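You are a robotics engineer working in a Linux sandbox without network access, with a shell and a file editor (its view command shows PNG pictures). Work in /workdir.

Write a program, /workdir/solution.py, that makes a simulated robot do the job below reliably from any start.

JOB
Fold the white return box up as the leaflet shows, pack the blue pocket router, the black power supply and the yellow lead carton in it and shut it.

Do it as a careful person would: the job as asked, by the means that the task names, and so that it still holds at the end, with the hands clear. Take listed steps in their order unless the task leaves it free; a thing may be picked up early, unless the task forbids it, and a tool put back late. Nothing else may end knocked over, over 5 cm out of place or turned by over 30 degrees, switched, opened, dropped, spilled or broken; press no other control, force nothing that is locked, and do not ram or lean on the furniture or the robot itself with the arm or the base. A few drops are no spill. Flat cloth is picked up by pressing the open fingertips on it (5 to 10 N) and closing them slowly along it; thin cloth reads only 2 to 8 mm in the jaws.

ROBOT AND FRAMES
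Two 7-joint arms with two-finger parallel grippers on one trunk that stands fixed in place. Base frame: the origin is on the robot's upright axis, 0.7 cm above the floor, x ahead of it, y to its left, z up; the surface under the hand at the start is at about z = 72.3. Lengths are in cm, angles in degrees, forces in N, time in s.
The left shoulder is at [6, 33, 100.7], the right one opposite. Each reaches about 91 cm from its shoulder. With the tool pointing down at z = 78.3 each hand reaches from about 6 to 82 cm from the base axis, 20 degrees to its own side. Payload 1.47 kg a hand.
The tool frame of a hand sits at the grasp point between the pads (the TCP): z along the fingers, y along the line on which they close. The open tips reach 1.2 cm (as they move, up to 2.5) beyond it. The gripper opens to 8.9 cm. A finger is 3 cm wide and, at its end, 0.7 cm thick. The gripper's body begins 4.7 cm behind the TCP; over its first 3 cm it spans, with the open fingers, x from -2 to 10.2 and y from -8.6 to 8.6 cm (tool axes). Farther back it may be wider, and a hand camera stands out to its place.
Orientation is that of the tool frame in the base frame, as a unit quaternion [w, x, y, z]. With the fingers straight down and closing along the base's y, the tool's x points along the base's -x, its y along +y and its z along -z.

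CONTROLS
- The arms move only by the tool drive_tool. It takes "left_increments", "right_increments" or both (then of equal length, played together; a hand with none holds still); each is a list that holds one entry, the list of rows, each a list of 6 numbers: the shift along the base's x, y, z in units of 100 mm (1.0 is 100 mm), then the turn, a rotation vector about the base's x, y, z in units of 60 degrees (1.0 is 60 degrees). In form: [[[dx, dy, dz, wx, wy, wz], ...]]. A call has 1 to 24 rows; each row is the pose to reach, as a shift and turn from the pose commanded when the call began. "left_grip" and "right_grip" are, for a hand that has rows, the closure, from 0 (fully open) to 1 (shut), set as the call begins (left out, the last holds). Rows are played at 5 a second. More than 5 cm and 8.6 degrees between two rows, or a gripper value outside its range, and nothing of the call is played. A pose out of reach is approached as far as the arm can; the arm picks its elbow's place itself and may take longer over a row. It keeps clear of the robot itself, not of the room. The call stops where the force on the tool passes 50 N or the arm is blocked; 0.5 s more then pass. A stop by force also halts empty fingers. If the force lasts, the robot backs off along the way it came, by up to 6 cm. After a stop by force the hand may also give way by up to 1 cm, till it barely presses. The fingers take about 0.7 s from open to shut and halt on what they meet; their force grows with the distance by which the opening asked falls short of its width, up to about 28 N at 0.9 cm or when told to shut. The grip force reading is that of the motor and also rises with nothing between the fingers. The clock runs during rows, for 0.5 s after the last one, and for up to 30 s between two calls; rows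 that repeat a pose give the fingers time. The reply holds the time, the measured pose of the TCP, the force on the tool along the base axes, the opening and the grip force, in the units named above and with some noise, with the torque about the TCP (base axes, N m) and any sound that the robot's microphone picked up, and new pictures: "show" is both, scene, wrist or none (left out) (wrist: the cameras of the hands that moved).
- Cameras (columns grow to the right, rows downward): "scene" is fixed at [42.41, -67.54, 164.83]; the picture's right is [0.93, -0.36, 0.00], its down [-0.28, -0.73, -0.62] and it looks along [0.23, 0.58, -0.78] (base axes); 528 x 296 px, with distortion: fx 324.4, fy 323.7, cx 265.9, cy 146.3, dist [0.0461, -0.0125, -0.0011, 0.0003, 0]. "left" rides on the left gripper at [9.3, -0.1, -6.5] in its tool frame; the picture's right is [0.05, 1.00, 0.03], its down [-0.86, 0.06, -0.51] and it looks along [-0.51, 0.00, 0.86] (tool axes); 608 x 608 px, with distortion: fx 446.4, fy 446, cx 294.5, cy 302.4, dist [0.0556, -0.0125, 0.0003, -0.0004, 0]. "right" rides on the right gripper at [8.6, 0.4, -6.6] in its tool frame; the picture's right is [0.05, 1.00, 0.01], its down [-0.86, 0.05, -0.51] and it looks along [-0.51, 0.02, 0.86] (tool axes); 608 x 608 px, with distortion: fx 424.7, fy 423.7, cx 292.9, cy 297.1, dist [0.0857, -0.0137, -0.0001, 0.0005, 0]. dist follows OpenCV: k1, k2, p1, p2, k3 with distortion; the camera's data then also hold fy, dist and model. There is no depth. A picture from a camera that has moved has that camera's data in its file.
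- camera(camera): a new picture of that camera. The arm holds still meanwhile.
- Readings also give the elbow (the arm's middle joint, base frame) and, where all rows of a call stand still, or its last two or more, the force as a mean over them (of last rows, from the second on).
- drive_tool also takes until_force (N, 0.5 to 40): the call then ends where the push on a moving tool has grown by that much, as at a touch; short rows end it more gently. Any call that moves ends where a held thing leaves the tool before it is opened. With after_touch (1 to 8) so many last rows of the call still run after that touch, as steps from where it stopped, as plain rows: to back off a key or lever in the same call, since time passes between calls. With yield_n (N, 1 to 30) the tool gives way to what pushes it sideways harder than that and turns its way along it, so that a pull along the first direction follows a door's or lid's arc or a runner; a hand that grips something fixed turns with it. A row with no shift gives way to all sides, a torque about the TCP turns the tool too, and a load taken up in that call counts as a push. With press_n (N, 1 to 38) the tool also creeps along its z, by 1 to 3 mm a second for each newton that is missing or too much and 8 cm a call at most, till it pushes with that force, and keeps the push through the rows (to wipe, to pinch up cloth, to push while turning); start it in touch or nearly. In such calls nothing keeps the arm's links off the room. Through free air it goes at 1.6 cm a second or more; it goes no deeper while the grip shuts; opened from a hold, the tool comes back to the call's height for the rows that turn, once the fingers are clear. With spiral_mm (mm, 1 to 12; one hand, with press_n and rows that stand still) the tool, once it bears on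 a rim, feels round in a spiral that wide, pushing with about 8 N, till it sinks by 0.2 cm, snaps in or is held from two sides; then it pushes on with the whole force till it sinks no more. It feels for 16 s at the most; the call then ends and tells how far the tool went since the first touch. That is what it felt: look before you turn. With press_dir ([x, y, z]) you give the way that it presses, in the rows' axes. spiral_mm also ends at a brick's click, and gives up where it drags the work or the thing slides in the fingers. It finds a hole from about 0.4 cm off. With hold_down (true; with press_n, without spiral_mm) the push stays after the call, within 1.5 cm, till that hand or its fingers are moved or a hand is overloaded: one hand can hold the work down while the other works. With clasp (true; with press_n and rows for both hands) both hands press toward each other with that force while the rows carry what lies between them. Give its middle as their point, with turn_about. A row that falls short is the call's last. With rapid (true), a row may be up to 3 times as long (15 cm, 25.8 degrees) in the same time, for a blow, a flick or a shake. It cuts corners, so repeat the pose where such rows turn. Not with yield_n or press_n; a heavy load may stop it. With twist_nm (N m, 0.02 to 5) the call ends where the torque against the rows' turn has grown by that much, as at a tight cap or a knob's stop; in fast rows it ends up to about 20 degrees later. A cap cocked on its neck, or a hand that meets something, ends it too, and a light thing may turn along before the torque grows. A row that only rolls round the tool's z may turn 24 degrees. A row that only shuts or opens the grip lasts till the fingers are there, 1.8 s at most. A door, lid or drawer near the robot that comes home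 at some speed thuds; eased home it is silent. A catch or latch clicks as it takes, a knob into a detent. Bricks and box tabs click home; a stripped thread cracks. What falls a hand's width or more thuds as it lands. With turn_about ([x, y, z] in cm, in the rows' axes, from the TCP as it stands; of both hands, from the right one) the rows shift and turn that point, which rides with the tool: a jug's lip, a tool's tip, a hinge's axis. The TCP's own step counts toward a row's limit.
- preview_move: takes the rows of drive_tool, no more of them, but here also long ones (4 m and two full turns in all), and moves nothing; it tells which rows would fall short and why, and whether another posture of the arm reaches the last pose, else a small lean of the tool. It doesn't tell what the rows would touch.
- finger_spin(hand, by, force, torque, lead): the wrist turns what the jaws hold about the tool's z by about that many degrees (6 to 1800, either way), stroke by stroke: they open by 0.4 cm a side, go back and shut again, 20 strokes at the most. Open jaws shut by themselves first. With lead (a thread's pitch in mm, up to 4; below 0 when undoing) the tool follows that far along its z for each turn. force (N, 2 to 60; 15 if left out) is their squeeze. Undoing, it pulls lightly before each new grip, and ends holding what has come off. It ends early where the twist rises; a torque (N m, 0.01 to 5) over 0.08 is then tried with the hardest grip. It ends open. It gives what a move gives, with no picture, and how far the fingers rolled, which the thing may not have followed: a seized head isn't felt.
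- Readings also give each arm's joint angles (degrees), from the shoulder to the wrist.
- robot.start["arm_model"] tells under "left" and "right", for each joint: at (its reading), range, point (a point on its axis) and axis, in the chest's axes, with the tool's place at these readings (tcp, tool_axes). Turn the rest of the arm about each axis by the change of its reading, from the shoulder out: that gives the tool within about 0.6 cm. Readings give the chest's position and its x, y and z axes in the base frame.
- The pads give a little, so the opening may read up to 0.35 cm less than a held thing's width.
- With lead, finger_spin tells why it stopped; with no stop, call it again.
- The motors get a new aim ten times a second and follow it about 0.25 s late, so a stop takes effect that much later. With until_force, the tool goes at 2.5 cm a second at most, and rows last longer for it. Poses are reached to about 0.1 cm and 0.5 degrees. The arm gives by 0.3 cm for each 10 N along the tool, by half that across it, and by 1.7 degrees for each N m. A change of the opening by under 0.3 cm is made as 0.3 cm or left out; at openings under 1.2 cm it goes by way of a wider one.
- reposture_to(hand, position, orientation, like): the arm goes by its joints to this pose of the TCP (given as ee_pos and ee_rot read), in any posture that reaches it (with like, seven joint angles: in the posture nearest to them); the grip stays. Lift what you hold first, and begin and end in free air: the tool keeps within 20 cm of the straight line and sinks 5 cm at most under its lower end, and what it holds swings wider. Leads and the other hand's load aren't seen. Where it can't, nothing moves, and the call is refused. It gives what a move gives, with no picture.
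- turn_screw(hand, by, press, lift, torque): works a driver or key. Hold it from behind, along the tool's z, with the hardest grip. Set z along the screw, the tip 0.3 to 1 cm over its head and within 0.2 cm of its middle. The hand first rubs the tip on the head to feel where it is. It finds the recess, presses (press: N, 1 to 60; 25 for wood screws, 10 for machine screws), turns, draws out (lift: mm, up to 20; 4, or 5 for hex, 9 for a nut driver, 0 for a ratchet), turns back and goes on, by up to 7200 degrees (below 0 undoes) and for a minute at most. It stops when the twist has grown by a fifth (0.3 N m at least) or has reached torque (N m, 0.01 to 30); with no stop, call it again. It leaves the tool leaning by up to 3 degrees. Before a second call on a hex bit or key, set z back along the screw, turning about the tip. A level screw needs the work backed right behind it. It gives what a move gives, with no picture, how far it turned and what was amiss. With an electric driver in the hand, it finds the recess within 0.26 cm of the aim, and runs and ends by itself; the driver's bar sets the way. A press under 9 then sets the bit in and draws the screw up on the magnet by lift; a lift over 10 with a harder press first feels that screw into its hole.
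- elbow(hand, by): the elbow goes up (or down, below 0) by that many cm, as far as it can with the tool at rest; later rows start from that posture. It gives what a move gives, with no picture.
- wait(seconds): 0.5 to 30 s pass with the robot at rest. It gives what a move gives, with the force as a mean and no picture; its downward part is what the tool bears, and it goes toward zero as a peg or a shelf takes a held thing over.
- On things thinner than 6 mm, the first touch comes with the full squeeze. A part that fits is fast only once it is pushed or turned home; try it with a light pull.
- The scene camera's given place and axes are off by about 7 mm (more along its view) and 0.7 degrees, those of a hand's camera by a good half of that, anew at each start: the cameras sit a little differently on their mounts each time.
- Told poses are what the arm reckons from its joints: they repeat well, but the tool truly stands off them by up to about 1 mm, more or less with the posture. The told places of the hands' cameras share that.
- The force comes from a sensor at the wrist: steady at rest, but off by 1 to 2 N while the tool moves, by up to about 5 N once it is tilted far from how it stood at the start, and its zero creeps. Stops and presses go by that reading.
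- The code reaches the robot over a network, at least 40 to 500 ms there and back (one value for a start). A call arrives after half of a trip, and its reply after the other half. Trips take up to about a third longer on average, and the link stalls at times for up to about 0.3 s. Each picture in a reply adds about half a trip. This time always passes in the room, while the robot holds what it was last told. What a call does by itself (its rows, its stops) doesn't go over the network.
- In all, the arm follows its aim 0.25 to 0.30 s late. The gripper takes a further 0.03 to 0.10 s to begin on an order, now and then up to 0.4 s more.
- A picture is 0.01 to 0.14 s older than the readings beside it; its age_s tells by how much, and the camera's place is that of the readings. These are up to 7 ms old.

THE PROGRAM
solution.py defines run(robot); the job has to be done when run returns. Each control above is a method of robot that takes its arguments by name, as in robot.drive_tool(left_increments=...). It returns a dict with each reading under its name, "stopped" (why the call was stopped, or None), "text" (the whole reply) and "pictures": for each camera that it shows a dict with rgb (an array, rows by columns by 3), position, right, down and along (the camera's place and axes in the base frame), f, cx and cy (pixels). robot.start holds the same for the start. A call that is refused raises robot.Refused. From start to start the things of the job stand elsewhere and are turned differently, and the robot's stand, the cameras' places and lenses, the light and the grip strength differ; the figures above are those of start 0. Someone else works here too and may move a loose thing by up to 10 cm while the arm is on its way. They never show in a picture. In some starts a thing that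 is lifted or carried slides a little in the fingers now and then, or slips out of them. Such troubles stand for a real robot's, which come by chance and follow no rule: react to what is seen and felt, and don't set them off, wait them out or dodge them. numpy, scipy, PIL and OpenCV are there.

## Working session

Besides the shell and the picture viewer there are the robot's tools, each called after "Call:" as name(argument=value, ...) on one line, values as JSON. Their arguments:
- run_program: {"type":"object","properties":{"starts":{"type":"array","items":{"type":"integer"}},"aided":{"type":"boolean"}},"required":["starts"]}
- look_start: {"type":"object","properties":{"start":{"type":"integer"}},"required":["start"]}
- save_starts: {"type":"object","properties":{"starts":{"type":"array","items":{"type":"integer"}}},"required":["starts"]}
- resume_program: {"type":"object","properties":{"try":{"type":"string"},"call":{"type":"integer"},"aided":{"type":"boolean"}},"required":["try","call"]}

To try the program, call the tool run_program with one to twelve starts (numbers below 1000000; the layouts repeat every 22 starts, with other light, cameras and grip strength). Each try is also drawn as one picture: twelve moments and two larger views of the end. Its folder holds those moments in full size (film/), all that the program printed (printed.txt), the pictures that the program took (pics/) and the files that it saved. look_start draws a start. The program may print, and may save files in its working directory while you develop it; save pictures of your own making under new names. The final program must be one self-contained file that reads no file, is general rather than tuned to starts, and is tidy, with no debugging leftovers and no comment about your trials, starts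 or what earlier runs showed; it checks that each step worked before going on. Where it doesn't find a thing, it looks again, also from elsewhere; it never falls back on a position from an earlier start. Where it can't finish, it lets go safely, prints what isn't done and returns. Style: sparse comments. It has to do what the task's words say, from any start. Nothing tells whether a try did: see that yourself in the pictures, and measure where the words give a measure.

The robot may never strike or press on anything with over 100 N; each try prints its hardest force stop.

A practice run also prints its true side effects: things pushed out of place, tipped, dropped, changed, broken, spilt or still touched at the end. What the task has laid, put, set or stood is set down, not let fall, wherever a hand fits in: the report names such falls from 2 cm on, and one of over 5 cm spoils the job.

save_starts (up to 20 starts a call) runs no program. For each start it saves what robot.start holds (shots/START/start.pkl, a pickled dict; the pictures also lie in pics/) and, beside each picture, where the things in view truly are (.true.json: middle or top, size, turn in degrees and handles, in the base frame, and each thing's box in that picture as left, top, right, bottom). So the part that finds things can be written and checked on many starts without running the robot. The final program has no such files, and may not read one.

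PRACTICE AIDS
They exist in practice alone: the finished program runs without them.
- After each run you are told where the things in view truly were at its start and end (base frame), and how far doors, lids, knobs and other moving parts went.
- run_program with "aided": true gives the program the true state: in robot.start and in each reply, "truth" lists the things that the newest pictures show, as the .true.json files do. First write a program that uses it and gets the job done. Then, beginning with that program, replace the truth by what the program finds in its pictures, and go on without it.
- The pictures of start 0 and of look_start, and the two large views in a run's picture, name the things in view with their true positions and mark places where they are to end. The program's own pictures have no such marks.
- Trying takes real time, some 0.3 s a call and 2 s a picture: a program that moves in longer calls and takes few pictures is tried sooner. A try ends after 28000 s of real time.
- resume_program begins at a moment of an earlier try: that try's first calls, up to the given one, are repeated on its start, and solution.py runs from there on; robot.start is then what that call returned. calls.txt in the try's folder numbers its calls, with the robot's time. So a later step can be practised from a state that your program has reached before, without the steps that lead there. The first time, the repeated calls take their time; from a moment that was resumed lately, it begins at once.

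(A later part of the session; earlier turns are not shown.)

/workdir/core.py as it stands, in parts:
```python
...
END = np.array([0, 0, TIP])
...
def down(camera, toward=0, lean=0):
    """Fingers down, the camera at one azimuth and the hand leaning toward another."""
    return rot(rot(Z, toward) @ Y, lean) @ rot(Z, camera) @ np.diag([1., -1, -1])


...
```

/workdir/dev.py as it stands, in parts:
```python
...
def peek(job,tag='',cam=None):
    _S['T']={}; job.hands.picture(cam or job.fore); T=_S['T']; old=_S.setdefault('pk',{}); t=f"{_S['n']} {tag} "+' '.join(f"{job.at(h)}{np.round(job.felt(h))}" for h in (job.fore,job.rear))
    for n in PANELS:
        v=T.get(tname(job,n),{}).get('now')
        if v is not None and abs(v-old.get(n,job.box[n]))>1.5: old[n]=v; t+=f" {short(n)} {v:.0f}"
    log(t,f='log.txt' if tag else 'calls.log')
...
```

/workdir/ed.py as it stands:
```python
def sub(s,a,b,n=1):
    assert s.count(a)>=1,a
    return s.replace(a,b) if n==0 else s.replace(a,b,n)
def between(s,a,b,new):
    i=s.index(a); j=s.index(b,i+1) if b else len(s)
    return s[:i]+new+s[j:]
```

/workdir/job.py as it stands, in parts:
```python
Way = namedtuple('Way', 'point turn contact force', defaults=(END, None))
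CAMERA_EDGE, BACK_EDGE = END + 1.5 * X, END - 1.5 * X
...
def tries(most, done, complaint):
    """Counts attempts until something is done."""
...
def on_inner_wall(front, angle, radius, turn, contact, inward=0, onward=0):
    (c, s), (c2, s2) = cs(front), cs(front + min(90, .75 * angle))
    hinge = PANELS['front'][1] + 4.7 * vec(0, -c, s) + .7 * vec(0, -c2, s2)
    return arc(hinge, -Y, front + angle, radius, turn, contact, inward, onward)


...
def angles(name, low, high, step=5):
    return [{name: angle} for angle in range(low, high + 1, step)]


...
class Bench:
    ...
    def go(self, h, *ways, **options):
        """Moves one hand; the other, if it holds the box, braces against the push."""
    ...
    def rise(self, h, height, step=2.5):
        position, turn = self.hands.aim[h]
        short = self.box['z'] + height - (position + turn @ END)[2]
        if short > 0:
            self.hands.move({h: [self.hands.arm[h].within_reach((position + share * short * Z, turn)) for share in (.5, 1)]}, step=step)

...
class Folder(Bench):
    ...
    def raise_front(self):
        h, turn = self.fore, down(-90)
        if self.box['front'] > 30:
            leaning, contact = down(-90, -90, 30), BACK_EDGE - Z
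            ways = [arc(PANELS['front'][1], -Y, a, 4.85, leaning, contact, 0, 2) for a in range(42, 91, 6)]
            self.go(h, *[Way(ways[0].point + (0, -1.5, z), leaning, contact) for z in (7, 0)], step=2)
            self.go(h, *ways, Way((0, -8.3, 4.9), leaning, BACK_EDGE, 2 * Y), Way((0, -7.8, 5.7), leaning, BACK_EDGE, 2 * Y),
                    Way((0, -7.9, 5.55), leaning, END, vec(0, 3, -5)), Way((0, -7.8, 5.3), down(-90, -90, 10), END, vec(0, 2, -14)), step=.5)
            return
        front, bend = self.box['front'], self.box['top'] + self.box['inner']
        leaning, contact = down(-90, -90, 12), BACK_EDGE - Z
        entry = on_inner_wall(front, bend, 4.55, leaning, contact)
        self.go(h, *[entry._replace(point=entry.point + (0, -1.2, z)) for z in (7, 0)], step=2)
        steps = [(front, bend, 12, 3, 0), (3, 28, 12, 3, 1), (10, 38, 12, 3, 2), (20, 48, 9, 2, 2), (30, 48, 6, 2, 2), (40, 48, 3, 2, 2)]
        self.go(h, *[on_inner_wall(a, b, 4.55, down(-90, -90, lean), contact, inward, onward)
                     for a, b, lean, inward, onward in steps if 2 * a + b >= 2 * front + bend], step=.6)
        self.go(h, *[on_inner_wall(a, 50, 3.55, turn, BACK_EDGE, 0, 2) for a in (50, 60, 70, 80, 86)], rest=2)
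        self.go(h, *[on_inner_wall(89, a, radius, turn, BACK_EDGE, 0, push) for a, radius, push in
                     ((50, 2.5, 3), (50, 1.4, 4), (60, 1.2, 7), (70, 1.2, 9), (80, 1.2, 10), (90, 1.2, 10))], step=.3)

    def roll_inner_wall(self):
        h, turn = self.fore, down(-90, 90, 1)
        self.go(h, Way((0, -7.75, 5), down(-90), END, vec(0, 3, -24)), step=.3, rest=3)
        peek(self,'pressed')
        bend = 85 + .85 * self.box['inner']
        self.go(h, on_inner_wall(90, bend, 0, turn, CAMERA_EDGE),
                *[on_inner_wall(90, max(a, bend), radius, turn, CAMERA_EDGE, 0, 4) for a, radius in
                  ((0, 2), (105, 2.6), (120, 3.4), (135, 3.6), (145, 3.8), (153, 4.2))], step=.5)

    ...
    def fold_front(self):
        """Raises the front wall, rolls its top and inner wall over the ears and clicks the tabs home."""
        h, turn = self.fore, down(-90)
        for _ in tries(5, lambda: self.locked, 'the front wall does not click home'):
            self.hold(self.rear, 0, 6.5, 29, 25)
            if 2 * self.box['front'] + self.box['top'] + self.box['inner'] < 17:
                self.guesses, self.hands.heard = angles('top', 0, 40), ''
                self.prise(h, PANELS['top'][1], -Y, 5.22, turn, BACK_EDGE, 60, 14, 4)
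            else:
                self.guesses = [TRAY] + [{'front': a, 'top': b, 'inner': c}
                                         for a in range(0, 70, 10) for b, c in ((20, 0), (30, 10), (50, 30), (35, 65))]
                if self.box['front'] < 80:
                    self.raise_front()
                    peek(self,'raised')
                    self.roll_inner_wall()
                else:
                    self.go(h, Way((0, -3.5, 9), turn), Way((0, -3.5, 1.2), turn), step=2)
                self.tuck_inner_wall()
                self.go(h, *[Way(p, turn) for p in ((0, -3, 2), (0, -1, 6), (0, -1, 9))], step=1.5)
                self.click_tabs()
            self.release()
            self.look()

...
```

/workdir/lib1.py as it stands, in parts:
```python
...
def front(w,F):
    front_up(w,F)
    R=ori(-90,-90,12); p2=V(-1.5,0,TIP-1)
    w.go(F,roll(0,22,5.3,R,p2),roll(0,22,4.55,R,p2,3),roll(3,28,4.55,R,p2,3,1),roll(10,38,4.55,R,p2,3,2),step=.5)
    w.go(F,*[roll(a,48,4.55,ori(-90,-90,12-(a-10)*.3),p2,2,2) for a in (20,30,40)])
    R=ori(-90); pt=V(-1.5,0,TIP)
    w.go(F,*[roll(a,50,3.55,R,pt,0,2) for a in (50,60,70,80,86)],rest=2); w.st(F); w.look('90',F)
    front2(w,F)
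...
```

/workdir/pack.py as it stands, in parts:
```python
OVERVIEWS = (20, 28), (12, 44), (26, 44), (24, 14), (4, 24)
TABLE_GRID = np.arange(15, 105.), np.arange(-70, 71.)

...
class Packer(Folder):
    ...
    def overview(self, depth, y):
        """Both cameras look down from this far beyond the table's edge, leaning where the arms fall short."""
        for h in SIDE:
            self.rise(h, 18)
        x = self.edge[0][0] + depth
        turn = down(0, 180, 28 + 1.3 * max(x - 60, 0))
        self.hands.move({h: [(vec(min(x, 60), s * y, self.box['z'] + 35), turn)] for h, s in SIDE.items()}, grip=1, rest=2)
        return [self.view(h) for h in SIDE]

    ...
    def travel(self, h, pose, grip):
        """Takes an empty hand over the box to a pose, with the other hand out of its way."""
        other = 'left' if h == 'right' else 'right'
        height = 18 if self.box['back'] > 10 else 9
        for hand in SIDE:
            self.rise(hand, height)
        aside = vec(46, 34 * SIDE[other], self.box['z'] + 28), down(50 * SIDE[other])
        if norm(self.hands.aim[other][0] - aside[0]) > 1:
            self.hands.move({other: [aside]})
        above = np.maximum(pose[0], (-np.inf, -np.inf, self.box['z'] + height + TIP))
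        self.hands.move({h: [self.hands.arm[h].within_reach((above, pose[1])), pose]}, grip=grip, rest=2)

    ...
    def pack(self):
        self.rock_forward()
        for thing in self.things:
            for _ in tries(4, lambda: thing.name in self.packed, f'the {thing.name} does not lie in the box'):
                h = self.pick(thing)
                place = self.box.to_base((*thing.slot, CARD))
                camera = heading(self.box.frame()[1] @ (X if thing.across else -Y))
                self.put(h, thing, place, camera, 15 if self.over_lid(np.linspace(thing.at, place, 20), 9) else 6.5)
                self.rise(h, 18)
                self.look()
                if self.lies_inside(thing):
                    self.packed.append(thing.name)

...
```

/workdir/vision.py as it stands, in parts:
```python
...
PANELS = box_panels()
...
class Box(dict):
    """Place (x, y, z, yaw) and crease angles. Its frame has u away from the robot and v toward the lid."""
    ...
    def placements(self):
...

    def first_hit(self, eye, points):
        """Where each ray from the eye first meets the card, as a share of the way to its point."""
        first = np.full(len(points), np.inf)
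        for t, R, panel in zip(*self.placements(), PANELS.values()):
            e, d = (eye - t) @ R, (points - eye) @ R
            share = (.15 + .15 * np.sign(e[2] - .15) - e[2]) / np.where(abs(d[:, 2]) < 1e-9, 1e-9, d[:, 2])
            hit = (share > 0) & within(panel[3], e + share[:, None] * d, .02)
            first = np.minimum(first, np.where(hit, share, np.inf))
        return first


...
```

View /workdir/runs/054_start16/film.png

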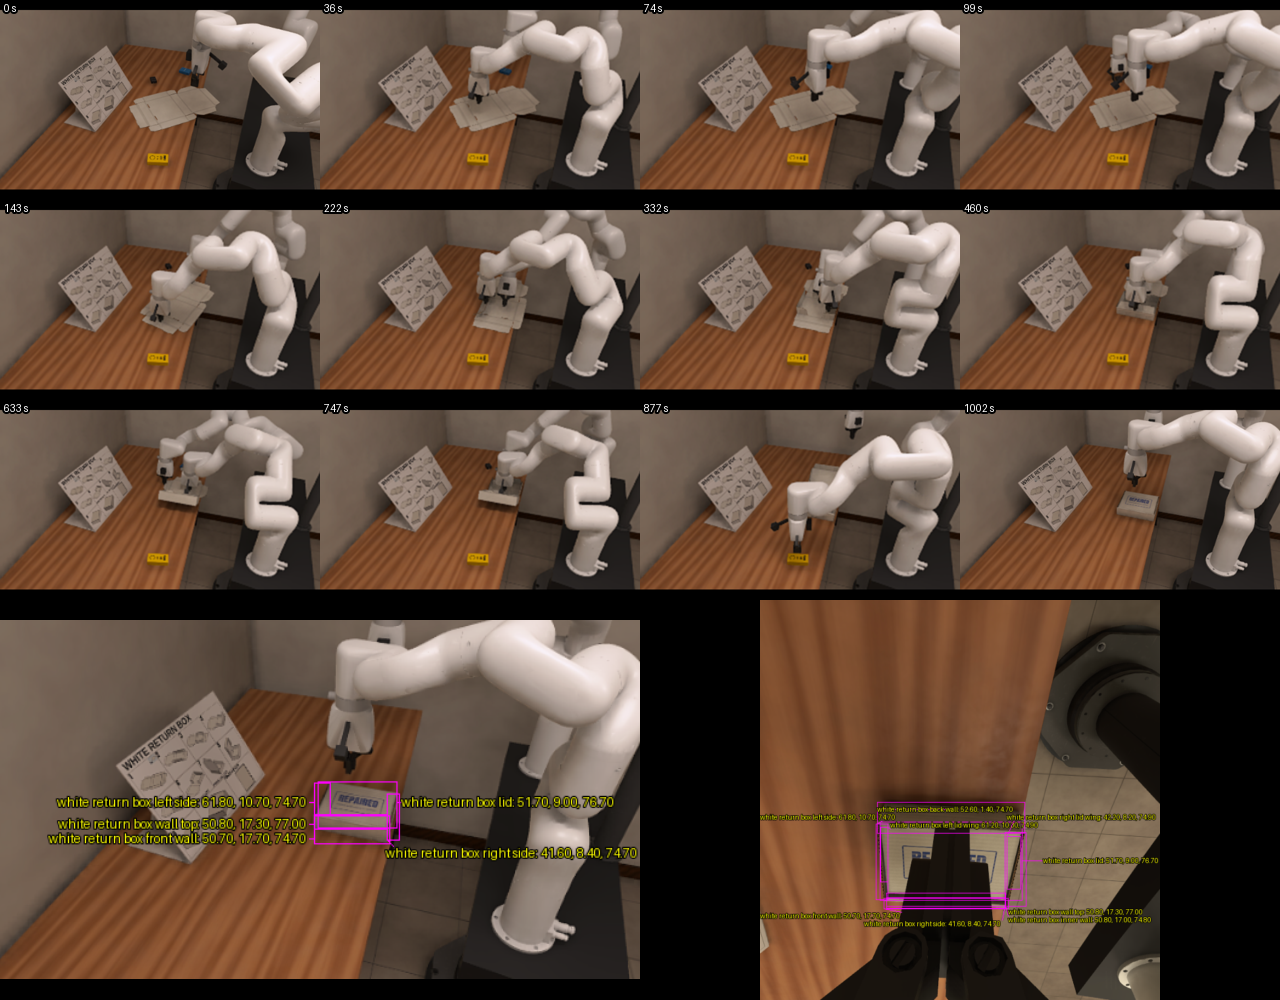

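```bash
cd /workdir && cat > C <<'E'
#!/bin/bash
# ./C run from to : lines of calls.log
awk -v a=$2 -v b=$3 '$1>=a && $1<=b' /workdir/runs/$1/calls.log | sed "s/'//g; s/  */ /g; s/\[ /[/g; s/ \]/]/g; s/\([ [-]\)0\./\1./g; s/g-1.00 //" | cut -c1-${4:-130} | head -60
E
chmod +x C; ./C 054_start0 413 419; ./C 054_start11 441 464; cat > /tmp/a.py <<'E'
exec(open('/workdir/off.py').read())
import os
ims=[cv2.imread(f) for r in ('054_start0','054_start11') for f in sorted(glob.glob(f'/workdir/runs/{r}/film/*'))[-2:]]
cv2.imwrite('/workdir/v/a.png',np.vstack([np.hstack(ims[:2]),np.hstack(ims[2:])]))
E
python3 /tmp/a.py
```

```text
413 carry:1349 B[7.7 24.99 15.39][-.1 .7 -.8] w6.0 17.1 
414 carry:1349 B[-4.58 .33 7.07][-.3 .3 -.6] w6.0 17.7 
415 put:1356 B[-4.56 .38 1.83][-.2 .1 -.5] w6.0 17.5 
416 set_down:1340 B[-4.52 .38 1.37][.1 .5 -.5] w6.0 17.7 
417 set_down:1340 B[-4.52 .32 .29][-.2 .4 .4] w6.0 17.4 {stopped: stopped in row 11 (right hand): the force on the tool changed by
418 set_down:1342 B[-4.52 .32 .29][-.3 .3 .1] g0.21 w7.0 .0 
419 rise:699 B[-4.55 .39 11.06][-.1 .3 -.4] w7.0 .0 
441 pack t842 q0.60 (40.8,-9.0,84.8)
442 rise:699 F[-.09 -12.07 18.03][.1 .4 .] 
443 travel:1260 F[7.37 -24.46 25.55][. .3 -.2] 
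444 travel:1262 B[-9.89 49.77 10.58][.1 .2 -.1] g0.00 w8.88 .0 
446 pick:1327 B[-9.87 49.8 3.73][-.4 .2 .4] g0.30 w6.2 .1 
447 pick:1328 B[-9.83 49.77 .6][-.3 .2 .5] w6.2 .2 
448 squeeze:1310 B[-9.84 49.77 .59][-.5 .2 .6] g0.49 w4.48 .1 
449 squeeze:1310 B[-9.85 49.77 .58][-.4 .2 .6] g0.53 w4.2 .0 
450 squeeze:1310 B[-9.85 49.77 .59][-.5 .2 .6] g0.57 w3.84 .8 
451 squeeze:1310 B[-9.84 49.77 .59][-.5 .2 .9] g0.61 w3.84 18.5 
452 carry:1349 B[-3.06 23.67 15.69][-.1 .7 .1] w3.84 18.6 
453 carry:1349 B[3.56 -2.54 7.34][-.4 .9 .5] w3.84 18.7 
454 put:1356 B[3.48 -2.58 3.93][-.9 .9 .9] w3.84 18.4 {stopped: stopped in row 9 (left hand): the force on the tool changed by as 
455 carry:1349 B[-3.02 23.73 15.71][-.3 .2 .2] w3.84 17.3 
456 carry:1349 B[-9.7 49.87 7.05][-.5 .3 .1] w3.84 18.7 
457 set_down:1340 B[-9.65 49.87 1.37][-.3 .1 .4] w3.84 18.2 
458 set_down:1340 B[-9.72 49.89 .61][-.4 .4 .9] w3.84 18.3 {stopped: stopped in row 8 (left hand): the force on the tool changed b
459 set_down:1342 B[-9.72 49.88 .61][-.5 .2 .8] g0.46 w4.84 .1 
460 rise:699 B[-9.69 49.84 11.][-.5 .2 .8] w4.84 .1 
461 put:1361 B[-9.7 49.83 10.99][-.5 .2 .7] g0.00 w8.83 .1 
463 rise:699 B[-9.75 49.82 18.03][-.4 . .5] w8.83 .0 
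464 look:740 F[-.01 -11.98 17.01][.2 .4 -.5] g1.00 w0.0 16.5 B[.03 26.96 21.96][-.2 -.1 .7] g1.00 w0.0 12.7 
```

View /workdir/v/a.png

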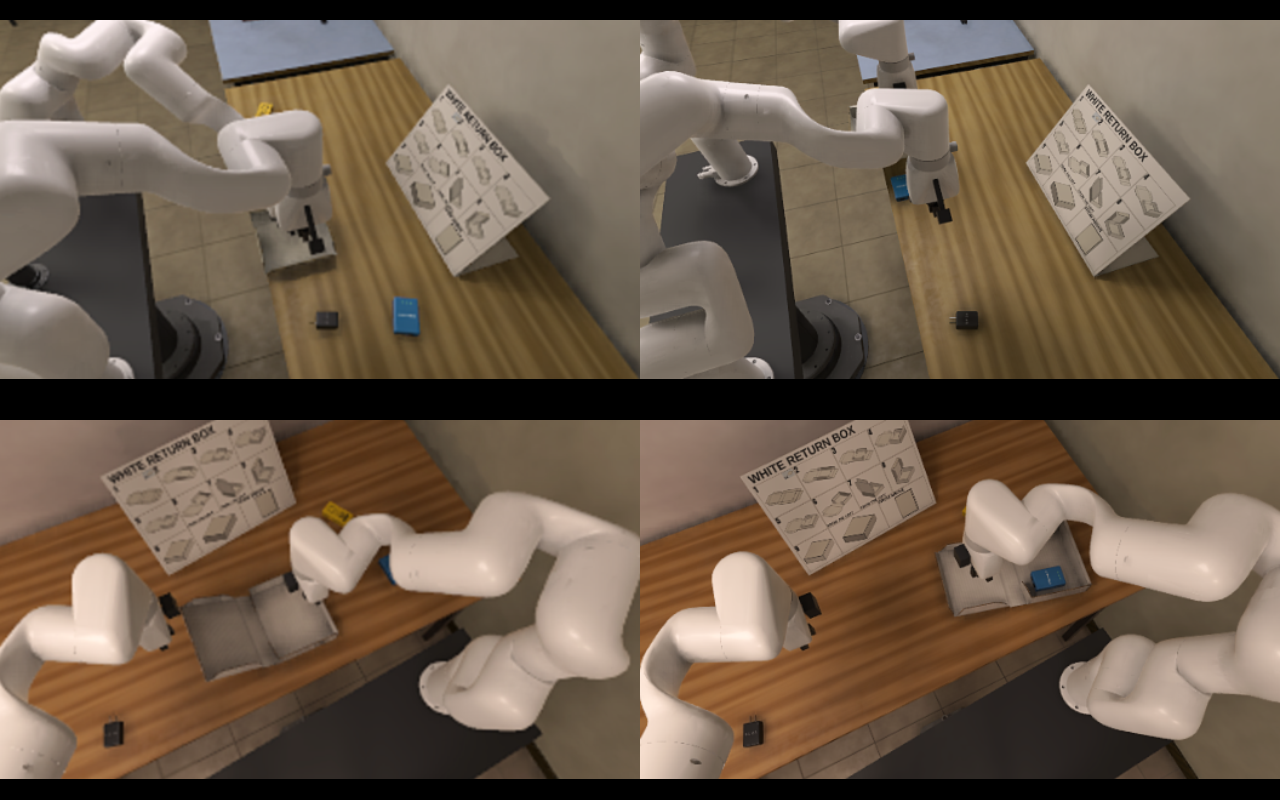

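```bash
cd /workdir
python3 - <<'E'
exec(open('/workdir/ed.py').read())
s=open('/workdir/vision.py').read()
s=sub(s,"    def first_hit(self","""    def height(self):
        return max(t[2] + (panel[3] @ R[2]).max() for t, R, panel in zip(*self.placements(), PANELS.values())) - self['z']

    def first_hit(self""")
open('/workdir/vision.py','w').write(s)
s=open('/workdir/pack.py').read()
s=sub(s,"height = 18 if self.box['back'] > 10 else 9","height = max(self.box.height() + 4, 9)")
s=sub(s,"camera, 15 if self.over_lid","camera, self.box.height() + 3.5 if self.over_lid")
s=sub(s,"self.rise(h, 18)","self.rise(h, CLEAR)",0)
s=sub(s,"TABLE_GRID =","CLEAR = 20\nTABLE_GRID =")
open('/workdir/pack.py','w').write(s)
E
./B 054_start13 222 '
self=job; h=job.fore
front, bend = self.box["front"], self.box["top"] + self.box["inner"]
contact = BACK_EDGE - .8*Z
entry = on_inner_wall(front, bend, 4.55, down(-90,-90,15), contact)
self.go(h, *[entry._replace(point=entry.point + (0, -1.2, z)) for z in (7, 0)], step=2)
for a,b,lean,i,o in ((front,bend,15,3,0),(4,30,24,2,1),(10,36,33,2,2),(16,40,36,1,2),(24,40,36,1,2),(32,40,36,1,2)):
    self.go(h, on_inner_wall(a,b,4.55,down(-90,-90,lean),contact,i,o),step=.6,rest=1); peek(job,"a")
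for a,b,r,lean in ((40,40,3.8,30),(50,38,3,22),(60,36,2.4,14),(70,34,1.8,7),(80,32,1.2,0),(86,30,.9,0)):
    self.go(h, on_inner_wall(a,b,r,down(-90,-90,lean),BACK_EDGE,0,2),step=.6,rest=1); peek(job,"b")
for b,r,p in ((35,.9,5),(45,.9,9),(55,.95,12),(65,1,12),(75,1.05,12),(90,1.1,12)):
    self.go(h, on_inner_wall(89,b,r,down(-90),BACK_EDGE,0,p),step=.3,rest=1); peek(job,"c")
self.roll_inner_wall(); peek(job,"rolled")
'
```

```text
(no output)
```

Call:
resume_program(try="054_start13", call=222, aided=true)

```text
start 13: the program ran to its end; ended at 596 s after 42 calls; force stops 0; side effects: return box is still touched; picture: runs/055_start13/film.png
truly, at the start (base frame, cm): white return box middle [57.1, 6.0, 73.5], turned 38.0 degrees; blue pocket router middle [58.5, 51.3, 74.5], turned -66.0 degrees; white return box inside top [57.0, 6.2, 73.7], turned 38.0 degrees; black power supply middle [57.1, -19.2, 74.6], turned 50.0 degrees; yellow lead carton middle [65.3, -28.3, 74.5], turned 58.0 degrees; white return box lid middle [44.5, 22.3, 73.5], turned to -0.0 degrees (shut 90.0, open 0.0); white return box lid flap middle [38.6, 29.8, 73.5], turned to 0.0 degrees (shut 90.0, open 0.0); white return box left lid wing middle [35.2, 15.4, 73.5], turned to 0.0 degrees (shut 90.0, open 0.0); white return box left front ear middle [53.8, -10.1, 73.5], turned to -0.0 degrees (shut 90.0, open 0.0); white return box left side middle [47.2, -1.6, 73.5], turned to 0.0 degrees (shut 90.0, open 0.0); white return box back wall middle [50.6, 14.4, 73.5], turned to -0.0 degrees (shut 90.0, open 0.0); white return box right lid wing middle [53.4, 29.6, 73.5], turned to 0.0 degrees (shut 90.0, open 0.0); white return box left back ear middle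 [40.8, 6.6, 73.5], turned to 0.0 degrees (shut 90.0, open 0.0); white return box right back ear middle [60.5, 22.0, 73.5], turned to 0.0 degrees (shut 90.0, open 0.0); white return box front wall middle [63.5, -2.3, 73.5], turned to -0.0 degrees (shut 90.0, open 0.0); white return box wall top middle [65.2, -4.4, 73.5], turned to -0.0 degrees (shut 90.0, open 0.0)
truly, at the end (base frame, cm): white return box middle [52.0, -8.9, 73.5], turned 6.0 degrees; blue pocket router middle [58.5, 51.3, 74.5], turned -66.0 degrees; yellow lead carton middle [68.8, -35.6, 74.5], turned 58.0 degrees; white return box back wall middle [50.9, 1.6, 73.5], turned to 0.0 degrees (shut 90.0, open 0.0); white return box front wall middle [53.1, -19.1, 74.5], turned to 25.4 degrees (shut 90.0, open 0.0); white return box left back ear middle [43.6, -1.6, 75.9], turned to 83.4 degrees (shut 90.0, open 0.0); white return box right back ear middle [58.7, 0.1, 75.9], turned to 82.2 degrees (shut 90.0, open 0.0); white return box right front ear middle [60.2, -16.1, 76.0], turned to 84.4 degrees (shut 90.0, open 0.0); white return box left front ear middle [45.7, -17.8, 75.9], turned to 83.2 degrees (shut 90.0, open 0.0); white return box wall top middle [53.4, -21.5, 75.7], turned to 7.9 degrees (shut 90.0, open 0.0); white return box inner wall middle [53.4, -21.5, 78.2], turned to 63.3 degrees (shut 90.0, open 0.0); white return box left side middle [41.9, -10.0, 75.9], turned to 89.4 degrees (shut 90.0, open 0.0); white return box right side middle [62.2, -7.7, 75.9], turned to 88.0 degrees (shut 90.0, open 0.0); white return box lid middle [49.8, 11.5, 73.5], turned to -0.0 degrees (shut 90.0, open 0.0); white return box left lid wing middle [38.3, 10.6, 73.5], turned to 0.0 degrees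 (shut 90.0, open 0.0); white return box right lid wing middle [61.2, 13.1, 73.5], turned to 0.0 degrees (shut 90.0, open 0.0)
truly, parts that move: white return box lid turns from 90 (shut) to 0 (open) degrees: -0 at the start, -0 to -0 on the way, -0 at the end; white return box lid flap turns from 90 (shut) to 0 (open) degrees: 0 at the start, 0 to 0 on the way, 0 at the end; white return box left lid wing turns from 90 (shut) to 0 (open) degrees: 0 at the start, 0 to 0 on the way, 0 at the end; white return box left front ear turns from 90 (shut) to 0 (open) degrees: -0 at the start, -38.1 to 157.1 on the way, 83.2 at the end; white return box left side turns from 90 (shut) to 0 (open) degrees: 0 at the start, 0 to 148.9 on the way, 89.4 at the end; white return box back wall turns from 90 (shut) to 0 (open) degrees: -0 at the start, -0 to -0 on the way, 0 at the end; white return box right lid wing turns from 90 (shut) to 0 (open) degrees: 0 at the start, 0 to 0 on the way, 0 at the end; white return box left back ear turns from 90 (shut) to 0 (open) degrees: 0 at the start, -38 to 156.8 on the way, 83.4 at the end
```

```bash
cd /workdir && ./L | cut -c1-150
```

```text
## runs/055_start13 264 595.8 s camera
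226 a [-.05 -18.62 1.03][-. . 1.] [-.03 5.19 .77][. . 28.] top 6 inner 23 fear+ 84
228 a [.05 -18.14 1.82][-. -1. 1.] [-.02 5.2 .77][. . 28.] front 3 top 9 inner 26
230 a [-.02 -17.19 2.92][-. -1. -.] [-.02 5.2 .77][. . 28.] front 8 top 11 inner 31
232 a [-.01 -16.43 4.06][-1. -1. -1.] [-.02 5.2 .77][. . 28.] front 14 top 13 inner 34
234 a [-.06 -15.57 5.08][1. -2. -.] [-.02 5.2 .77][. . 28.] front 21 inner 37
236 a [-.05 -14.61 5.84][-. -2. -.] [-.03 5.21 .77][. . 28.] front 28 top 15 inner 39
238 b [-.02 -13.93 6.71][-1. -2. .] [-.03 5.21 .77][. . 28.] front 34
240 b [.04 -12.93 6.93][-1. -3. 2.] [-.03 5.21 .77][. . 28.] top 19 inner 48
242 b [.08 -11.86 7.1][-. -3. 3.] [-.03 5.21 .77][. . 28.] front 39 top 20 inner 56
244 b [.03 -10.83 6.93][1. -3. 3.] [-.03 5.22 .77][. . 28.] front 41 inner 66
246 b [. -9.94 6.66][1. -2. 3.] [-.03 5.22 .77][. 1. 28.] front 44 inner 77
248 b [-.01 -9.45 6.31][. -3. 2.] [-.03 5.22 .77][. 1. 28.] front 46 inner 82
250 c [-.11 -8.8 6.2][1. -2. 2.] [-.03 5.22 .77][-. 2. 29.] front 51 inner 84
252 c [-.24 -8.33 5.85][-. -1. 3.] [-.03 5.21 .76][1. 3. 27.] front 43 inner 93
254 c [-.29 -8.06 5.52][. -1. 3.] [-.03 5.21 .76][-. 4. 28.] front 39 inner 98
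256 c [-.32 -7.95 5.33][. -1. 3.] [-.04 5.21 .76][-1. 3. 28.] inner 100
258 c [-.33 -7.98 5.2][-2. -1. 6.] [-.03 5.21 .77][. 1. 27.] inner 102 side+ 85 side- 86
260 c [-.33 -7.99 4.92][-3. -2. 9.] [-.03 5.21 .77][-1. . 28.] front 36 inner 106 side+ 89 fear+ 87 side- 89 fear- 85
262 pressed [-.31 -7.88 4.74][-5. -5. 24.] [-.03 5.21 .77][. 1. 28.] inner 108 side+ 91 fear+ 89 fear- 90
264 rolled [-.12 -4.15 .93][-. . .] [-.04 5.22 .77][1. -3. 27.] front 25 top 8 inner 63 side+ 88 fear+ 84 fear- 83
```

```bash
cd /workdir && sed -i 's/f"{job.at(h)}{np.round(job.felt(h))}" for h in (job.fore,job.rear))/f"{job.at(h)[1:]}{np.round(job.felt(h),1)[1:]}" for h in (job.fore,job.rear) if not (job.held and job.held[0]==h))/' dev.py && ./B 054_start13 222 '
self=job; h=job.fore
front, bend = self.box["front"], self.box["top"] + self.box["inner"]
contact = BACK_EDGE - .8*Z
entry = on_inner_wall(front, bend, 4.55, down(-90,-90,15), contact)
self.go(h, *[entry._replace(point=entry.point + (0, -1.2, z)) for z in (7, 0)], step=2)
self.go(h, *[on_inner_wall(a,b,4.55,down(-90,-90,lean),contact,i,o) for a,b,lean,i,o in ((front,bend,15,3,0),(4,33,24,2,1),(10,42,30,2,2),(20,48,25,1,2),(30,50,15,1,2))],step=.6,rest=2); peek(job,"a")
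for a,b,r,lean in ((40,50,3.8,8),(50,50,3.6,0),(60,50,3.55,0),(70,50,3.55,0),(80,50,3.55,0),(86,50,3.55,0)):
    self.go(h, on_inner_wall(a,b,r,down(-90,-90,lean),BACK_EDGE,0,2),step=.6,rest=2); peek(job,"b")
for b,r,p in ((50, 2.5, 3), (50, 1.4, 4), (60, 1.2, 7), (70, 1.2, 9), (80, 1.2, 10), (90, 1.2, 10)):
    self.go(h, on_inner_wall(89,b,r,down(-90),BACK_EDGE,0,p),step=.3,rest=2); peek(job,"c")
'
```

```text
(no output)
```

Call:
resume_program(try="054_start13", call=222, aided=true)

```text
start 13: the program ran to its end; ended at 580 s after 28 calls; force stops 0; side effects: return box is still touched; return box inner is still touched; picture: runs/056_start13/film.png
truly, at the start (base frame, cm): white return box middle [57.1, 6.0, 73.5], turned 38.0 degrees; blue pocket router middle [58.5, 51.3, 74.5], turned -66.0 degrees; white return box inside top [57.0, 6.2, 73.7], turned 38.0 degrees; black power supply middle [57.1, -19.2, 74.6], turned 50.0 degrees; yellow lead carton middle [65.3, -28.3, 74.5], turned 58.0 degrees; white return box lid middle [44.5, 22.3, 73.5], turned to -0.0 degrees (shut 90.0, open 0.0); white return box lid flap middle [38.6, 29.8, 73.5], turned to 0.0 degrees (shut 90.0, open 0.0); white return box left lid wing middle [35.2, 15.4, 73.5], turned to 0.0 degrees (shut 90.0, open 0.0); white return box left front ear middle [53.8, -10.1, 73.5], turned to -0.0 degrees (shut 90.0, open 0.0); white return box left side middle [47.2, -1.6, 73.5], turned to 0.0 degrees (shut 90.0, open 0.0); white return box back wall middle [50.6, 14.4, 73.5], turned to -0.0 degrees (shut 90.0, open 0.0); white return box right lid wing middle [53.4, 29.6, 73.5], turned to 0.0 degrees (shut 90.0, open 0.0); white return box left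 back ear middle [40.8, 6.6, 73.5], turned to 0.0 degrees (shut 90.0, open 0.0); white return box right back ear middle [60.5, 22.0, 73.5], turned to 0.0 degrees (shut 90.0, open 0.0); white return box front wall middle [63.5, -2.3, 73.5], turned to -0.0 degrees (shut 90.0, open 0.0); white return box wall top middle [65.2, -4.4, 73.5], turned to -0.0 degrees (shut 90.0, open 0.0)
truly, at the end (base frame, cm): white return box middle [52.0, -8.9, 73.5], turned 6.0 degrees; blue pocket router middle [58.5, 51.3, 74.5], turned -66.0 degrees; yellow lead carton middle [68.8, -35.6, 74.5], turned 58.0 degrees; white return box inner wall middle [52.7, -15.5, 78.8], turned to 81.2 degrees (shut 90.0, open 0.0); white return box wall top middle [53.0, -17.9, 78.5], turned to 20.8 degrees (shut 90.0, open 0.0); white return box back wall middle [50.9, 1.6, 73.5], turned to 0.0 degrees (shut 90.0, open 0.0); white return box front wall middle [52.9, -17.5, 75.8], turned to 78.4 degrees (shut 90.0, open 0.0); white return box left back ear middle [43.4, -1.6, 76.1], turned to 83.4 degrees (shut 90.0, open 0.0); white return box right back ear middle [58.9, 0.1, 76.1], turned to 82.2 degrees (shut 90.0, open 0.0); white return box right front ear middle [60.3, -15.9, 76.2], turned to 87.7 degrees (shut 90.0, open 0.0); white return box left front ear middle [45.4, -17.6, 76.1], turned to 87.8 degrees (shut 90.0, open 0.0); white return box left side middle [41.7, -10.0, 75.9], turned to 84.2 degrees (shut 90.0, open 0.0); white return box right side middle [62.4, -7.7, 75.9], turned to 83.6 degrees (shut 90.0, open 0.0); white return box lid middle [49.8, 11.5, 73.5], turned to -0.0 degrees (shut 90.0, open 0.0); white return box left lid wing middle [38.3, 10.6, 73.5], turned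 to 0.0 degrees (shut 90.0, open 0.0); white return box right lid wing middle [61.2, 13.1, 73.5], turned to 0.0 degrees (shut 90.0, open 0.0)
truly, parts that move: white return box lid turns from 90 (shut) to 0 (open) degrees: -0 at the start, -0 to -0 on the way, -0 at the end; white return box lid flap turns from 90 (shut) to 0 (open) degrees: 0 at the start, 0 to 0 on the way, 0 at the end; white return box left lid wing turns from 90 (shut) to 0 (open) degrees: 0 at the start, 0 to 0 on the way, 0 at the end; white return box left front ear turns from 90 (shut) to 0 (open) degrees: -0 at the start, -0 to 88.4 on the way, 87.8 at the end; white return box left side turns from 90 (shut) to 0 (open) degrees: 0 at the start, 0 to 84.9 on the way, 84.2 at the end; white return box back wall turns from 90 (shut) to 0 (open) degrees: -0 at the start, -0 to -0 on the way, 0 at the end; white return box right lid wing turns from 90 (shut) to 0 (open) degrees: 0 at the start, 0 to 0 on the way, 0 at the end; white return box left back ear turns from 90 (shut) to 0 (open) degrees: 0 at the start, 0 to 83.4 on the way, 83.4 at the end
```

```bash
cd /workdir && ./L | cut -c1-150
```

```text
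## runs/056_start13 250 579.8 s camera
226 a [-14.53 6.37][-2.4 .6] front 29 top 16 inner 41 fear+ 84
228 b [-13.5 7.4][-2.3 .8] front 38
230 b [-12.16 8.][-2.3 1.9] front 46 inner 43
232 b [-10.71 8.28][-1.9 2.3] front 55
234 b [-9.31 8.32][-1.4 3.1] front 65 inner 45 fear- 86
236 b [-7.92 8.13][-1. 3.] front 75 fear+ 87 fear- 87
238 b [-7.02 7.95][-.8 2.7] front 81
240 c [-7.26 7.13][-. 5.] top 19 inner 48
242 c [-7.96 6.52][.5 7.6] inner 54
244 c [-7.83 6.03][.6 7.4] top 21 inner 65
246 c [-7.77 5.66][.1 6.4] inner 75
248 c [-7.74 5.46][-.6 10.1] inner 79
250 c [-7.9 5.44][-1.4 14.7] front 78 inner 81
```

```bash
cd /workdir && python3 - <<'E'
exec(open('/workdir/ed.py').read())
s=open('/workdir/job.py').read()
s=between(s,"        front, bend = self.box['front'], self.box['top'] + self.box['inner']","    def roll_inner_wall",'''        front, bend = self.box['front'], self.box['top'] + self.box['inner']
        gap = min(on_inner_wall(front, bend, 4.55, turn, END).point[2] - .05, 1)
        ways = [on_inner_wall(front + a, bend + b, 4.55, down(-90, -90, lean), BACK_EDGE - max(gap, height) * Z, inward, min(2, a / 4))
                for a, b, lean, height, inward in ((0, 0, 0, 0, 5), (1, 2, 4, 0, 5), (3, 4, 12, 0, 4), (7, 9, 26, .5, 3), (14, 15, 33, .9, 2),
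                                                   (22, 15, 33, 1.6, 1), (30, 14, 33, 2.4, 1), (40, 12, 33, 3.2, 1)) if front + a < 45]
        self.go(h, *[Way(ways[0].point + (0, -1, z), turn, ways[0].contact) for z in (7, 1, 0)], step=2, rest=2)
        for w in ways:
            self.go(h, w, step=.4, rest=2); peek(self,'a')
        self.go(h, *[on_inner_wall(a, bend + 6, 1.15, down(-90, -90, .8 * (86 - a)), BACK_EDGE, 0, 2) for a in range(50, 87, 6)], step=.6, rest=2)
        peek(self,'b')
        for w in [on_inner_wall(89, a, 1.15, turn, BACK_EDGE, 0, min(11, .35 * (a - bend))) for a in np.linspace(bend + 10, 90, 9)]:
            self.go(h, w, step=.3, rest=2); peek(self,'c')

''')
s=sub(s,"for _ in tries(5, lambda: self.locked","for attempt in tries(7, lambda: self.locked")
s=sub(s,"self.box['inner'] < 17:","self.box['inner'] < 5.5:")
s=sub(s,"angles('top', 0, 40), ''","angles('top', 0, 30, 3), ''")
s=sub(s,"BACK_EDGE, 60, 14, 4)","BACK_EDGE, 35 + 5 * attempt, 13, 4)")
open('/workdir/job.py','w').write(s)
E
./B 054_start13 194 'job.fold_front()'
```

```text
(no output)
```

Call:
resume_program(try="054_start13", call=194, aided=true)

```text
start 13: the program ran to its end; ended at 702 s after 122 calls; force stops 0; side effects: none; picture: runs/057_start13/film.png
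truly, at the start (base frame, cm): white return box middle [57.1, 6.0, 73.5], turned 38.0 degrees; blue pocket router middle [58.5, 51.3, 74.5], turned -66.0 degrees; white return box inside top [57.0, 6.2, 73.7], turned 38.0 degrees; black power supply middle [57.1, -19.2, 74.6], turned 50.0 degrees; yellow lead carton middle [65.3, -28.3, 74.5], turned 58.0 degrees; white return box lid middle [44.5, 22.3, 73.5], turned to -0.0 degrees (shut 90.0, open 0.0); white return box lid flap middle [38.6, 29.8, 73.5], turned to 0.0 degrees (shut 90.0, open 0.0); white return box left lid wing middle [35.2, 15.4, 73.5], turned to 0.0 degrees (shut 90.0, open 0.0); white return box left front ear middle [53.8, -10.1, 73.5], turned to -0.0 degrees (shut 90.0, open 0.0); white return box left side middle [47.2, -1.6, 73.5], turned to 0.0 degrees (shut 90.0, open 0.0); white return box back wall middle [50.6, 14.4, 73.5], turned to -0.0 degrees (shut 90.0, open 0.0); white return box right lid wing middle [53.4, 29.6, 73.5], turned to 0.0 degrees (shut 90.0, open 0.0); white return box left back ear middle [40.8, 6.6, 73.5], turned to 0.0 degrees (shut 90.0, open 0.0); white return box right back ear middle [60.5, 22.0, 73.5], turned to 0.0 degrees (shut 90.0, open 0.0); white return box front wall middle [63.5, -2.3, 73.5], turned to -0.0 degrees (shut 90.0, open 0.0); white return box wall top middle [65.2, -4.4, 73.5], turned to -0.0 degrees (shut 90.0, open 0.0)
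truly, at the end (base frame, cm): white return box middle [51.9, -9.0, 73.5], turned 6.0 degrees; blue pocket router middle [58.5, 51.3, 74.5], turned -66.0 degrees; white return box inside top [51.9, -8.8, 73.7], turned 6.0 degrees; yellow lead carton middle [68.8, -35.6, 74.5], turned 58.0 degrees; white return box wall top middle [52.8, -16.8, 78.2], turned to 89.7 degrees (shut 90.0, open 0.0); white return box front wall middle [52.8, -17.1, 75.9], turned to 89.4 degrees (shut 90.0, open 0.0); white return box inner wall middle [52.8, -16.4, 75.9], turned to 89.4 degrees (shut 90.0, open 0.0); white return box lid flap middle [48.6, 20.9, 73.5], turned to 0.0 degrees (shut 90.0, open 0.0); white return box lid middle [49.7, 11.4, 73.5], turned to -0.3 degrees (shut 90.0, open 0.0); white return box right side middle [62.0, -7.9, 75.9], turned to 90.0 degrees (shut 90.0, open 0.0); white return box left side middle [41.9, -10.1, 75.9], turned to 90.0 degrees (shut 90.0, open 0.0); white return box right lid wing middle [61.1, 13.0, 73.5], turned to 0.0 degrees (shut 90.0, open 0.0); white return box left lid wing middle [38.2, 10.4, 73.5], turned to 0.0 degrees (shut 90.0, open 0.0); white return box back wall middle [50.8, 1.5, 73.5], turned to 0.2 degrees (shut 90.0, open 0.0); white return box right back ear middle [58.5, 0.0, 75.9], turned to 82.2 degrees (shut 90.0, open 0.0); white return box left back ear middle [43.6, -1.8, 75.9], turned to 83.3 degrees (shut 90.0, open 0.0)
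truly, parts that move: white return box lid turns from 90 (shut) to 0 (open) degrees: -0 at the start, -0.4 to -0 on the way, -0.3 at the end; white return box lid flap turns from 90 (shut) to 0 (open) degrees: 0 at the start, 0 to 0 on the way, 0 at the end; white return box left lid wing turns from 90 (shut) to 0 (open) degrees: 0 at the start, 0 to 0 on the way, 0 at the end; white return box left front ear turns from 90 (shut) to 0 (open) degrees: -0 at the start, -38.1 to 157.1 on the way, 89.6 at the end; white return box left side turns from 90 (shut) to 0 (open) degrees: 0 at the start, 0 to 148.9 on the way, 90 at the end; white return box back wall turns from 90 (shut) to 0 (open) degrees: -0 at the start, -0 to 1 on the way, 0.2 at the end; white return box right lid wing turns from 90 (shut) to 0 (open) degrees: 0 at the start, 0 to 0 on the way, 0 at the end; white return box left back ear turns from 90 (shut) to 0 (open) degrees: 0 at the start, -38 to 156.8 on the way, 83.3 at the end
```

```bash
cd /workdir && ./L | cut -c1-150 | head -50
```

```text
## runs/057_start13 316 701.6 s camera
202 hold t491 q0.81 (51.9,-9.0,96.2) err[-.04 -.06 .06]-.10 side+ 84/84 fear+ 82/84 bear+ 83/82 side- 85/85 fear- 81/83 bear- 85/83
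217 fold_front t524 q0.83 (52.0,-8.9,96.1) err[-.01 -.07 .06]-.06
238 fold_front t569 q0.81 (51.9,-8.7,96.1) err[-.03 .06 .06]-.09 top 11/10 inner 0/4
245 hold t584 q0.77 (52.0,-8.9,96.2) err[-.04 -.13 .06]-.08 top 16
248 a [-19.26 .37][-3. .6] top 10 inner 4
250 a [-19.09 .65][-3.6 .6] front 2 top 12
252 a [-18.78 .99][-4.1 .6] top 14 inner 6
254 a [-17.96 1.73][-1.1 -.3] front 8 top 16 inner 8
256 a [-17.08 3.25][-1.5 -.9] front 15 top 20 inner 10
258 a [-16.17 3.86][-2.9 -.1] front 20 top 23
260 a [-15.07 4.15][-4.1 .5] front 30
262 a [-13.46 4.58][-4.2 1.2] front 45 top 19 inner 8
264 b [-9.49 6.78][-2.3 1.6] front 85 top 16 inner 7 fear+ 89 fear- 89
266 c [-8.96 6.59][-2.2 2.1] front 90 fear+ 91 fear- 91
268 c [-8.75 6.56][-4.8 3.2] top 19 fear+ 96 fear- 96
270 c [-8.47 6.42][-5.1 6.7] top 23 inner 9 fear+ 105 side- 84 fear- 106
272 c [-8.23 6.33][-5.2 9.6] front 92 top 28 inner 11 fear+ 109 fear- 111
274 c [-8.11 6.21][-3.9 10.6] top 33
276 c [-7.85 5.99][-2.3 11.] top 43
278 c [-7.73 5.73][-.7 10.5] top 53 fear+ 103 fear- 104
280 c [-7.64 5.5][.7 10.9] top 61 fear+ 99 fear- 99
282 c [-7.67 5.26][1.4 10.6] front 89 top 71 fear+ 97 side- 85 fear- 97
283 raised [-7.67 5.26][1.4 10.6]
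285 pressed [-7.51 4.89][-2. 23.] top 84 inner 7 side+ 88 fear+ 98 side- 88
307 tucked [-7.84 5.83][-. .4] top 77 inner 102
 ! 308 click_tabs:1005 F[-.28 -7.55 4.82][-4.4 -3.4 26.2] B[-.01 5.41 .78][1.4 1. 27.] {heard: click, click}
316 fold_front t700 q0.75 (51.9,-9.0,96.2) front 90/89 top 90/90 inner 90/89 side+ 90/90 fear+ 90/90 side- 90/90 fear- 90/90
```

```bash
cd /workdir && ./C 057_start13 203 211 70; ./C 057_start13 225 232 70; ./C 057_start13 286 306 100
```

```text
203 catch_edge:859 F[-.1 -20.41 1.][.5 -. -.8] B[.11 5.23 .79][.4 -.7 
204 catch_edge:862 F[-.06 -20.37 -.13][-.3 -.1 1.1] B[.11 5.23 .79][.5
205 catch_edge:862 F[-.06 -20.37 -.13][-2.4 .3 6.7] B[.1 5.23 .79][.7 
206 catch_edge:870 F[-.11 -19.48 -.12][-1.3 -3.2 2.7] 
207 catch_edge:870 F[-.11 -19.47 -.11][-.8 -5.4 2.4] 
208 catch_edge:874 F[-.11 -19.47 -.12][-1.3 -5.6 7.7] B[.1 5.25 .79][.
209 prise:881 F[-.09 -18.69 2.88][-1. -15.3 4.7] B[.1 5.27 .77][.8 6.9
210 prise:883 F[-.02 -20.83 1.43][-.5 . .5] B[.1 5.28 .79][-.6 1.1 30.
211 release:725 B[.12 5.31 1.01][.3 . -.2] 
225 catch_edge:859 F[-.08 -20.38 1.01][.1 .2 .2] B[.06 5.28 .79][.5 -1
226 catch_edge:862 F[-.04 -20.43 -.14][-1.1 -.1 1.6] B[.06 5.28 .79][.
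227 catch_edge:862 F[-.03 -20.43 -.14][-2.5 -.1 6.6] B[.06 5.28 .79][.
228 catch_edge:870 F[-.05 -19.5 -.1][-1.5 -4.6 4.7] 
229 catch_edge:874 F[-.05 -19.49 -.1][-.6 -7. 7.7] B[.05 5.28 .79][-.1
230 prise:881 F[-.06 -18.19 3.22][-.5 -12.4 5.4] B[.05 5.31 .78][.6 6.
231 prise:883 F[-.06 -20.72 1.81][-.6 -.1 .4] B[.04 5.31 .79][.3 -.9 2
232 release:725 B[.04 5.33 .88][-.1 -.1 .] 
286 roll_inner_wall:981 F[-.02 -3.85 1.23][-.7 2.5 4.2] B[.03 5.56 .76][1. -2.3 27.9] 
287 tuck_inner_wall:989 F[-.07 -3.87 .36][-.4 3. 2.1] B[.02 5.56 .76][-.2 -2.2 28.5] 
288 tuck_inner_wall:993 F[-.06 -4.15 .38][-1.7 14.1 -3.3] B[.03 5.54 .77][.5 -9. 27.6] 
289 [-4.15 .38][14.1 -3.3] top 96 inner 63 side+ 90 fear+ 90 side- 90 fear- 90
290 tuck_inner_wall:993 F[-.05 -4.26 .48][-.9 16.3 -3.6] B[.03 5.52 .78][.6 -9.4 27.6] 
291 [-4.26 .48][16.3 -3.6] top 92 inner 68
292 tuck_inner_wall:993 F[-.05 -4.56 .56][-.7 13.1 -3.4] B[.03 5.5 .78][.7 -9.7 27.6] 
293 [-4.56 .56][13.1 -3.4] top 85 inner 80
294 tuck_inner_wall:993 F[-.05 -4.86 .65][-1.1 13.7 -3.5] B[.03 5.48 .79][.7 -9.7 27.7] 
295 [-4.86 .65][13.7 -3.5] top 78 inner 90
296 tuck_inner_wall:993 F[-.04 -5.23 .74][-1.4 13.9 -3.6] B[.03 5.47 .8][.7 -9.9 27.6] 
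297 [-5.23 .74][13.9 -3.6] top 72 inner 100
298 tuck_inner_wall:993 F[-.02 -5.73 .8][-1.2 12.5 -2.6] B[.02 5.5 .77][.6 -9.7 27.3] 
299 [-5.73 .8][12.5 -2.6] top 70 inner 108
300 tuck_inner_wall:993 F[-. -5.91 .8][.7 15.2 .4] B[-.01 5.47 .78][.4 -9.6 27.4] 
301 [-5.91 .8][15.2 .4] top 72
302 tuck_inner_wall:993 F[-.02 -5.95 .79][1.4 17.5 -1.8] B[-.03 5.44 .78][.4 -9.9 27.4] 
303 [-5.95 .79][17.5 -1.8] inner 107
304 tuck_inner_wall:996 F[-.1 -5.9 .86][-1.2 2.1 -.8] B[-. 5.39 .79][1.2 -2.2 27.9] 
305 fold_front:1033 F[-.12 -.98 9.03][-.5 -.1 .2] B[-. 5.4 .79][.7 -2. 28.4] 
306 click_tabs:1002 F[-.05 -7.84 5.83][-.8 -. .4] B[-.01 5.41 .79][.7 -2. 28.3] 
```

```bash
cd /workdir && python3 - <<'E'
exec(open('/workdir/ed.py').read())
s=open('/workdir/job.py').read()
s=sub(s,"""        for w in ways:
            self.go(h, w, step=.4, rest=2); peek(self,'a')
""","""        self.go(h, *ways, step=.4, rest=2)
        peek(self,'lifted')
""")
s=sub(s,"""        peek(self,'b')
        for w in [on_inner_wall(89, a, 1.15, turn, BACK_EDGE, 0, min(11, .35 * (a - bend))) for a in np.linspace(bend + 10, 90, 9)]:
            self.go(h, w, step=.3, rest=2); peek(self,'c')
""","""        self.go(h, *[on_inner_wall(89, a, 1.15, turn, BACK_EDGE, 0, min(11, .35 * (a - bend))) for a in np.linspace(bend + 10, 90, 18)],
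                step=.3, rest=2)
""")
s=sub(s,"35 + 5 * attempt, 13, 4)","min(40 + 5 * attempt, 55), 13, 4)")
open('/workdir/job.py','w').write(s)
E
sed -i 's/(raised|pressed/(lifted|raised|pressed/' M
./B dev
```

```text
(no output)
```

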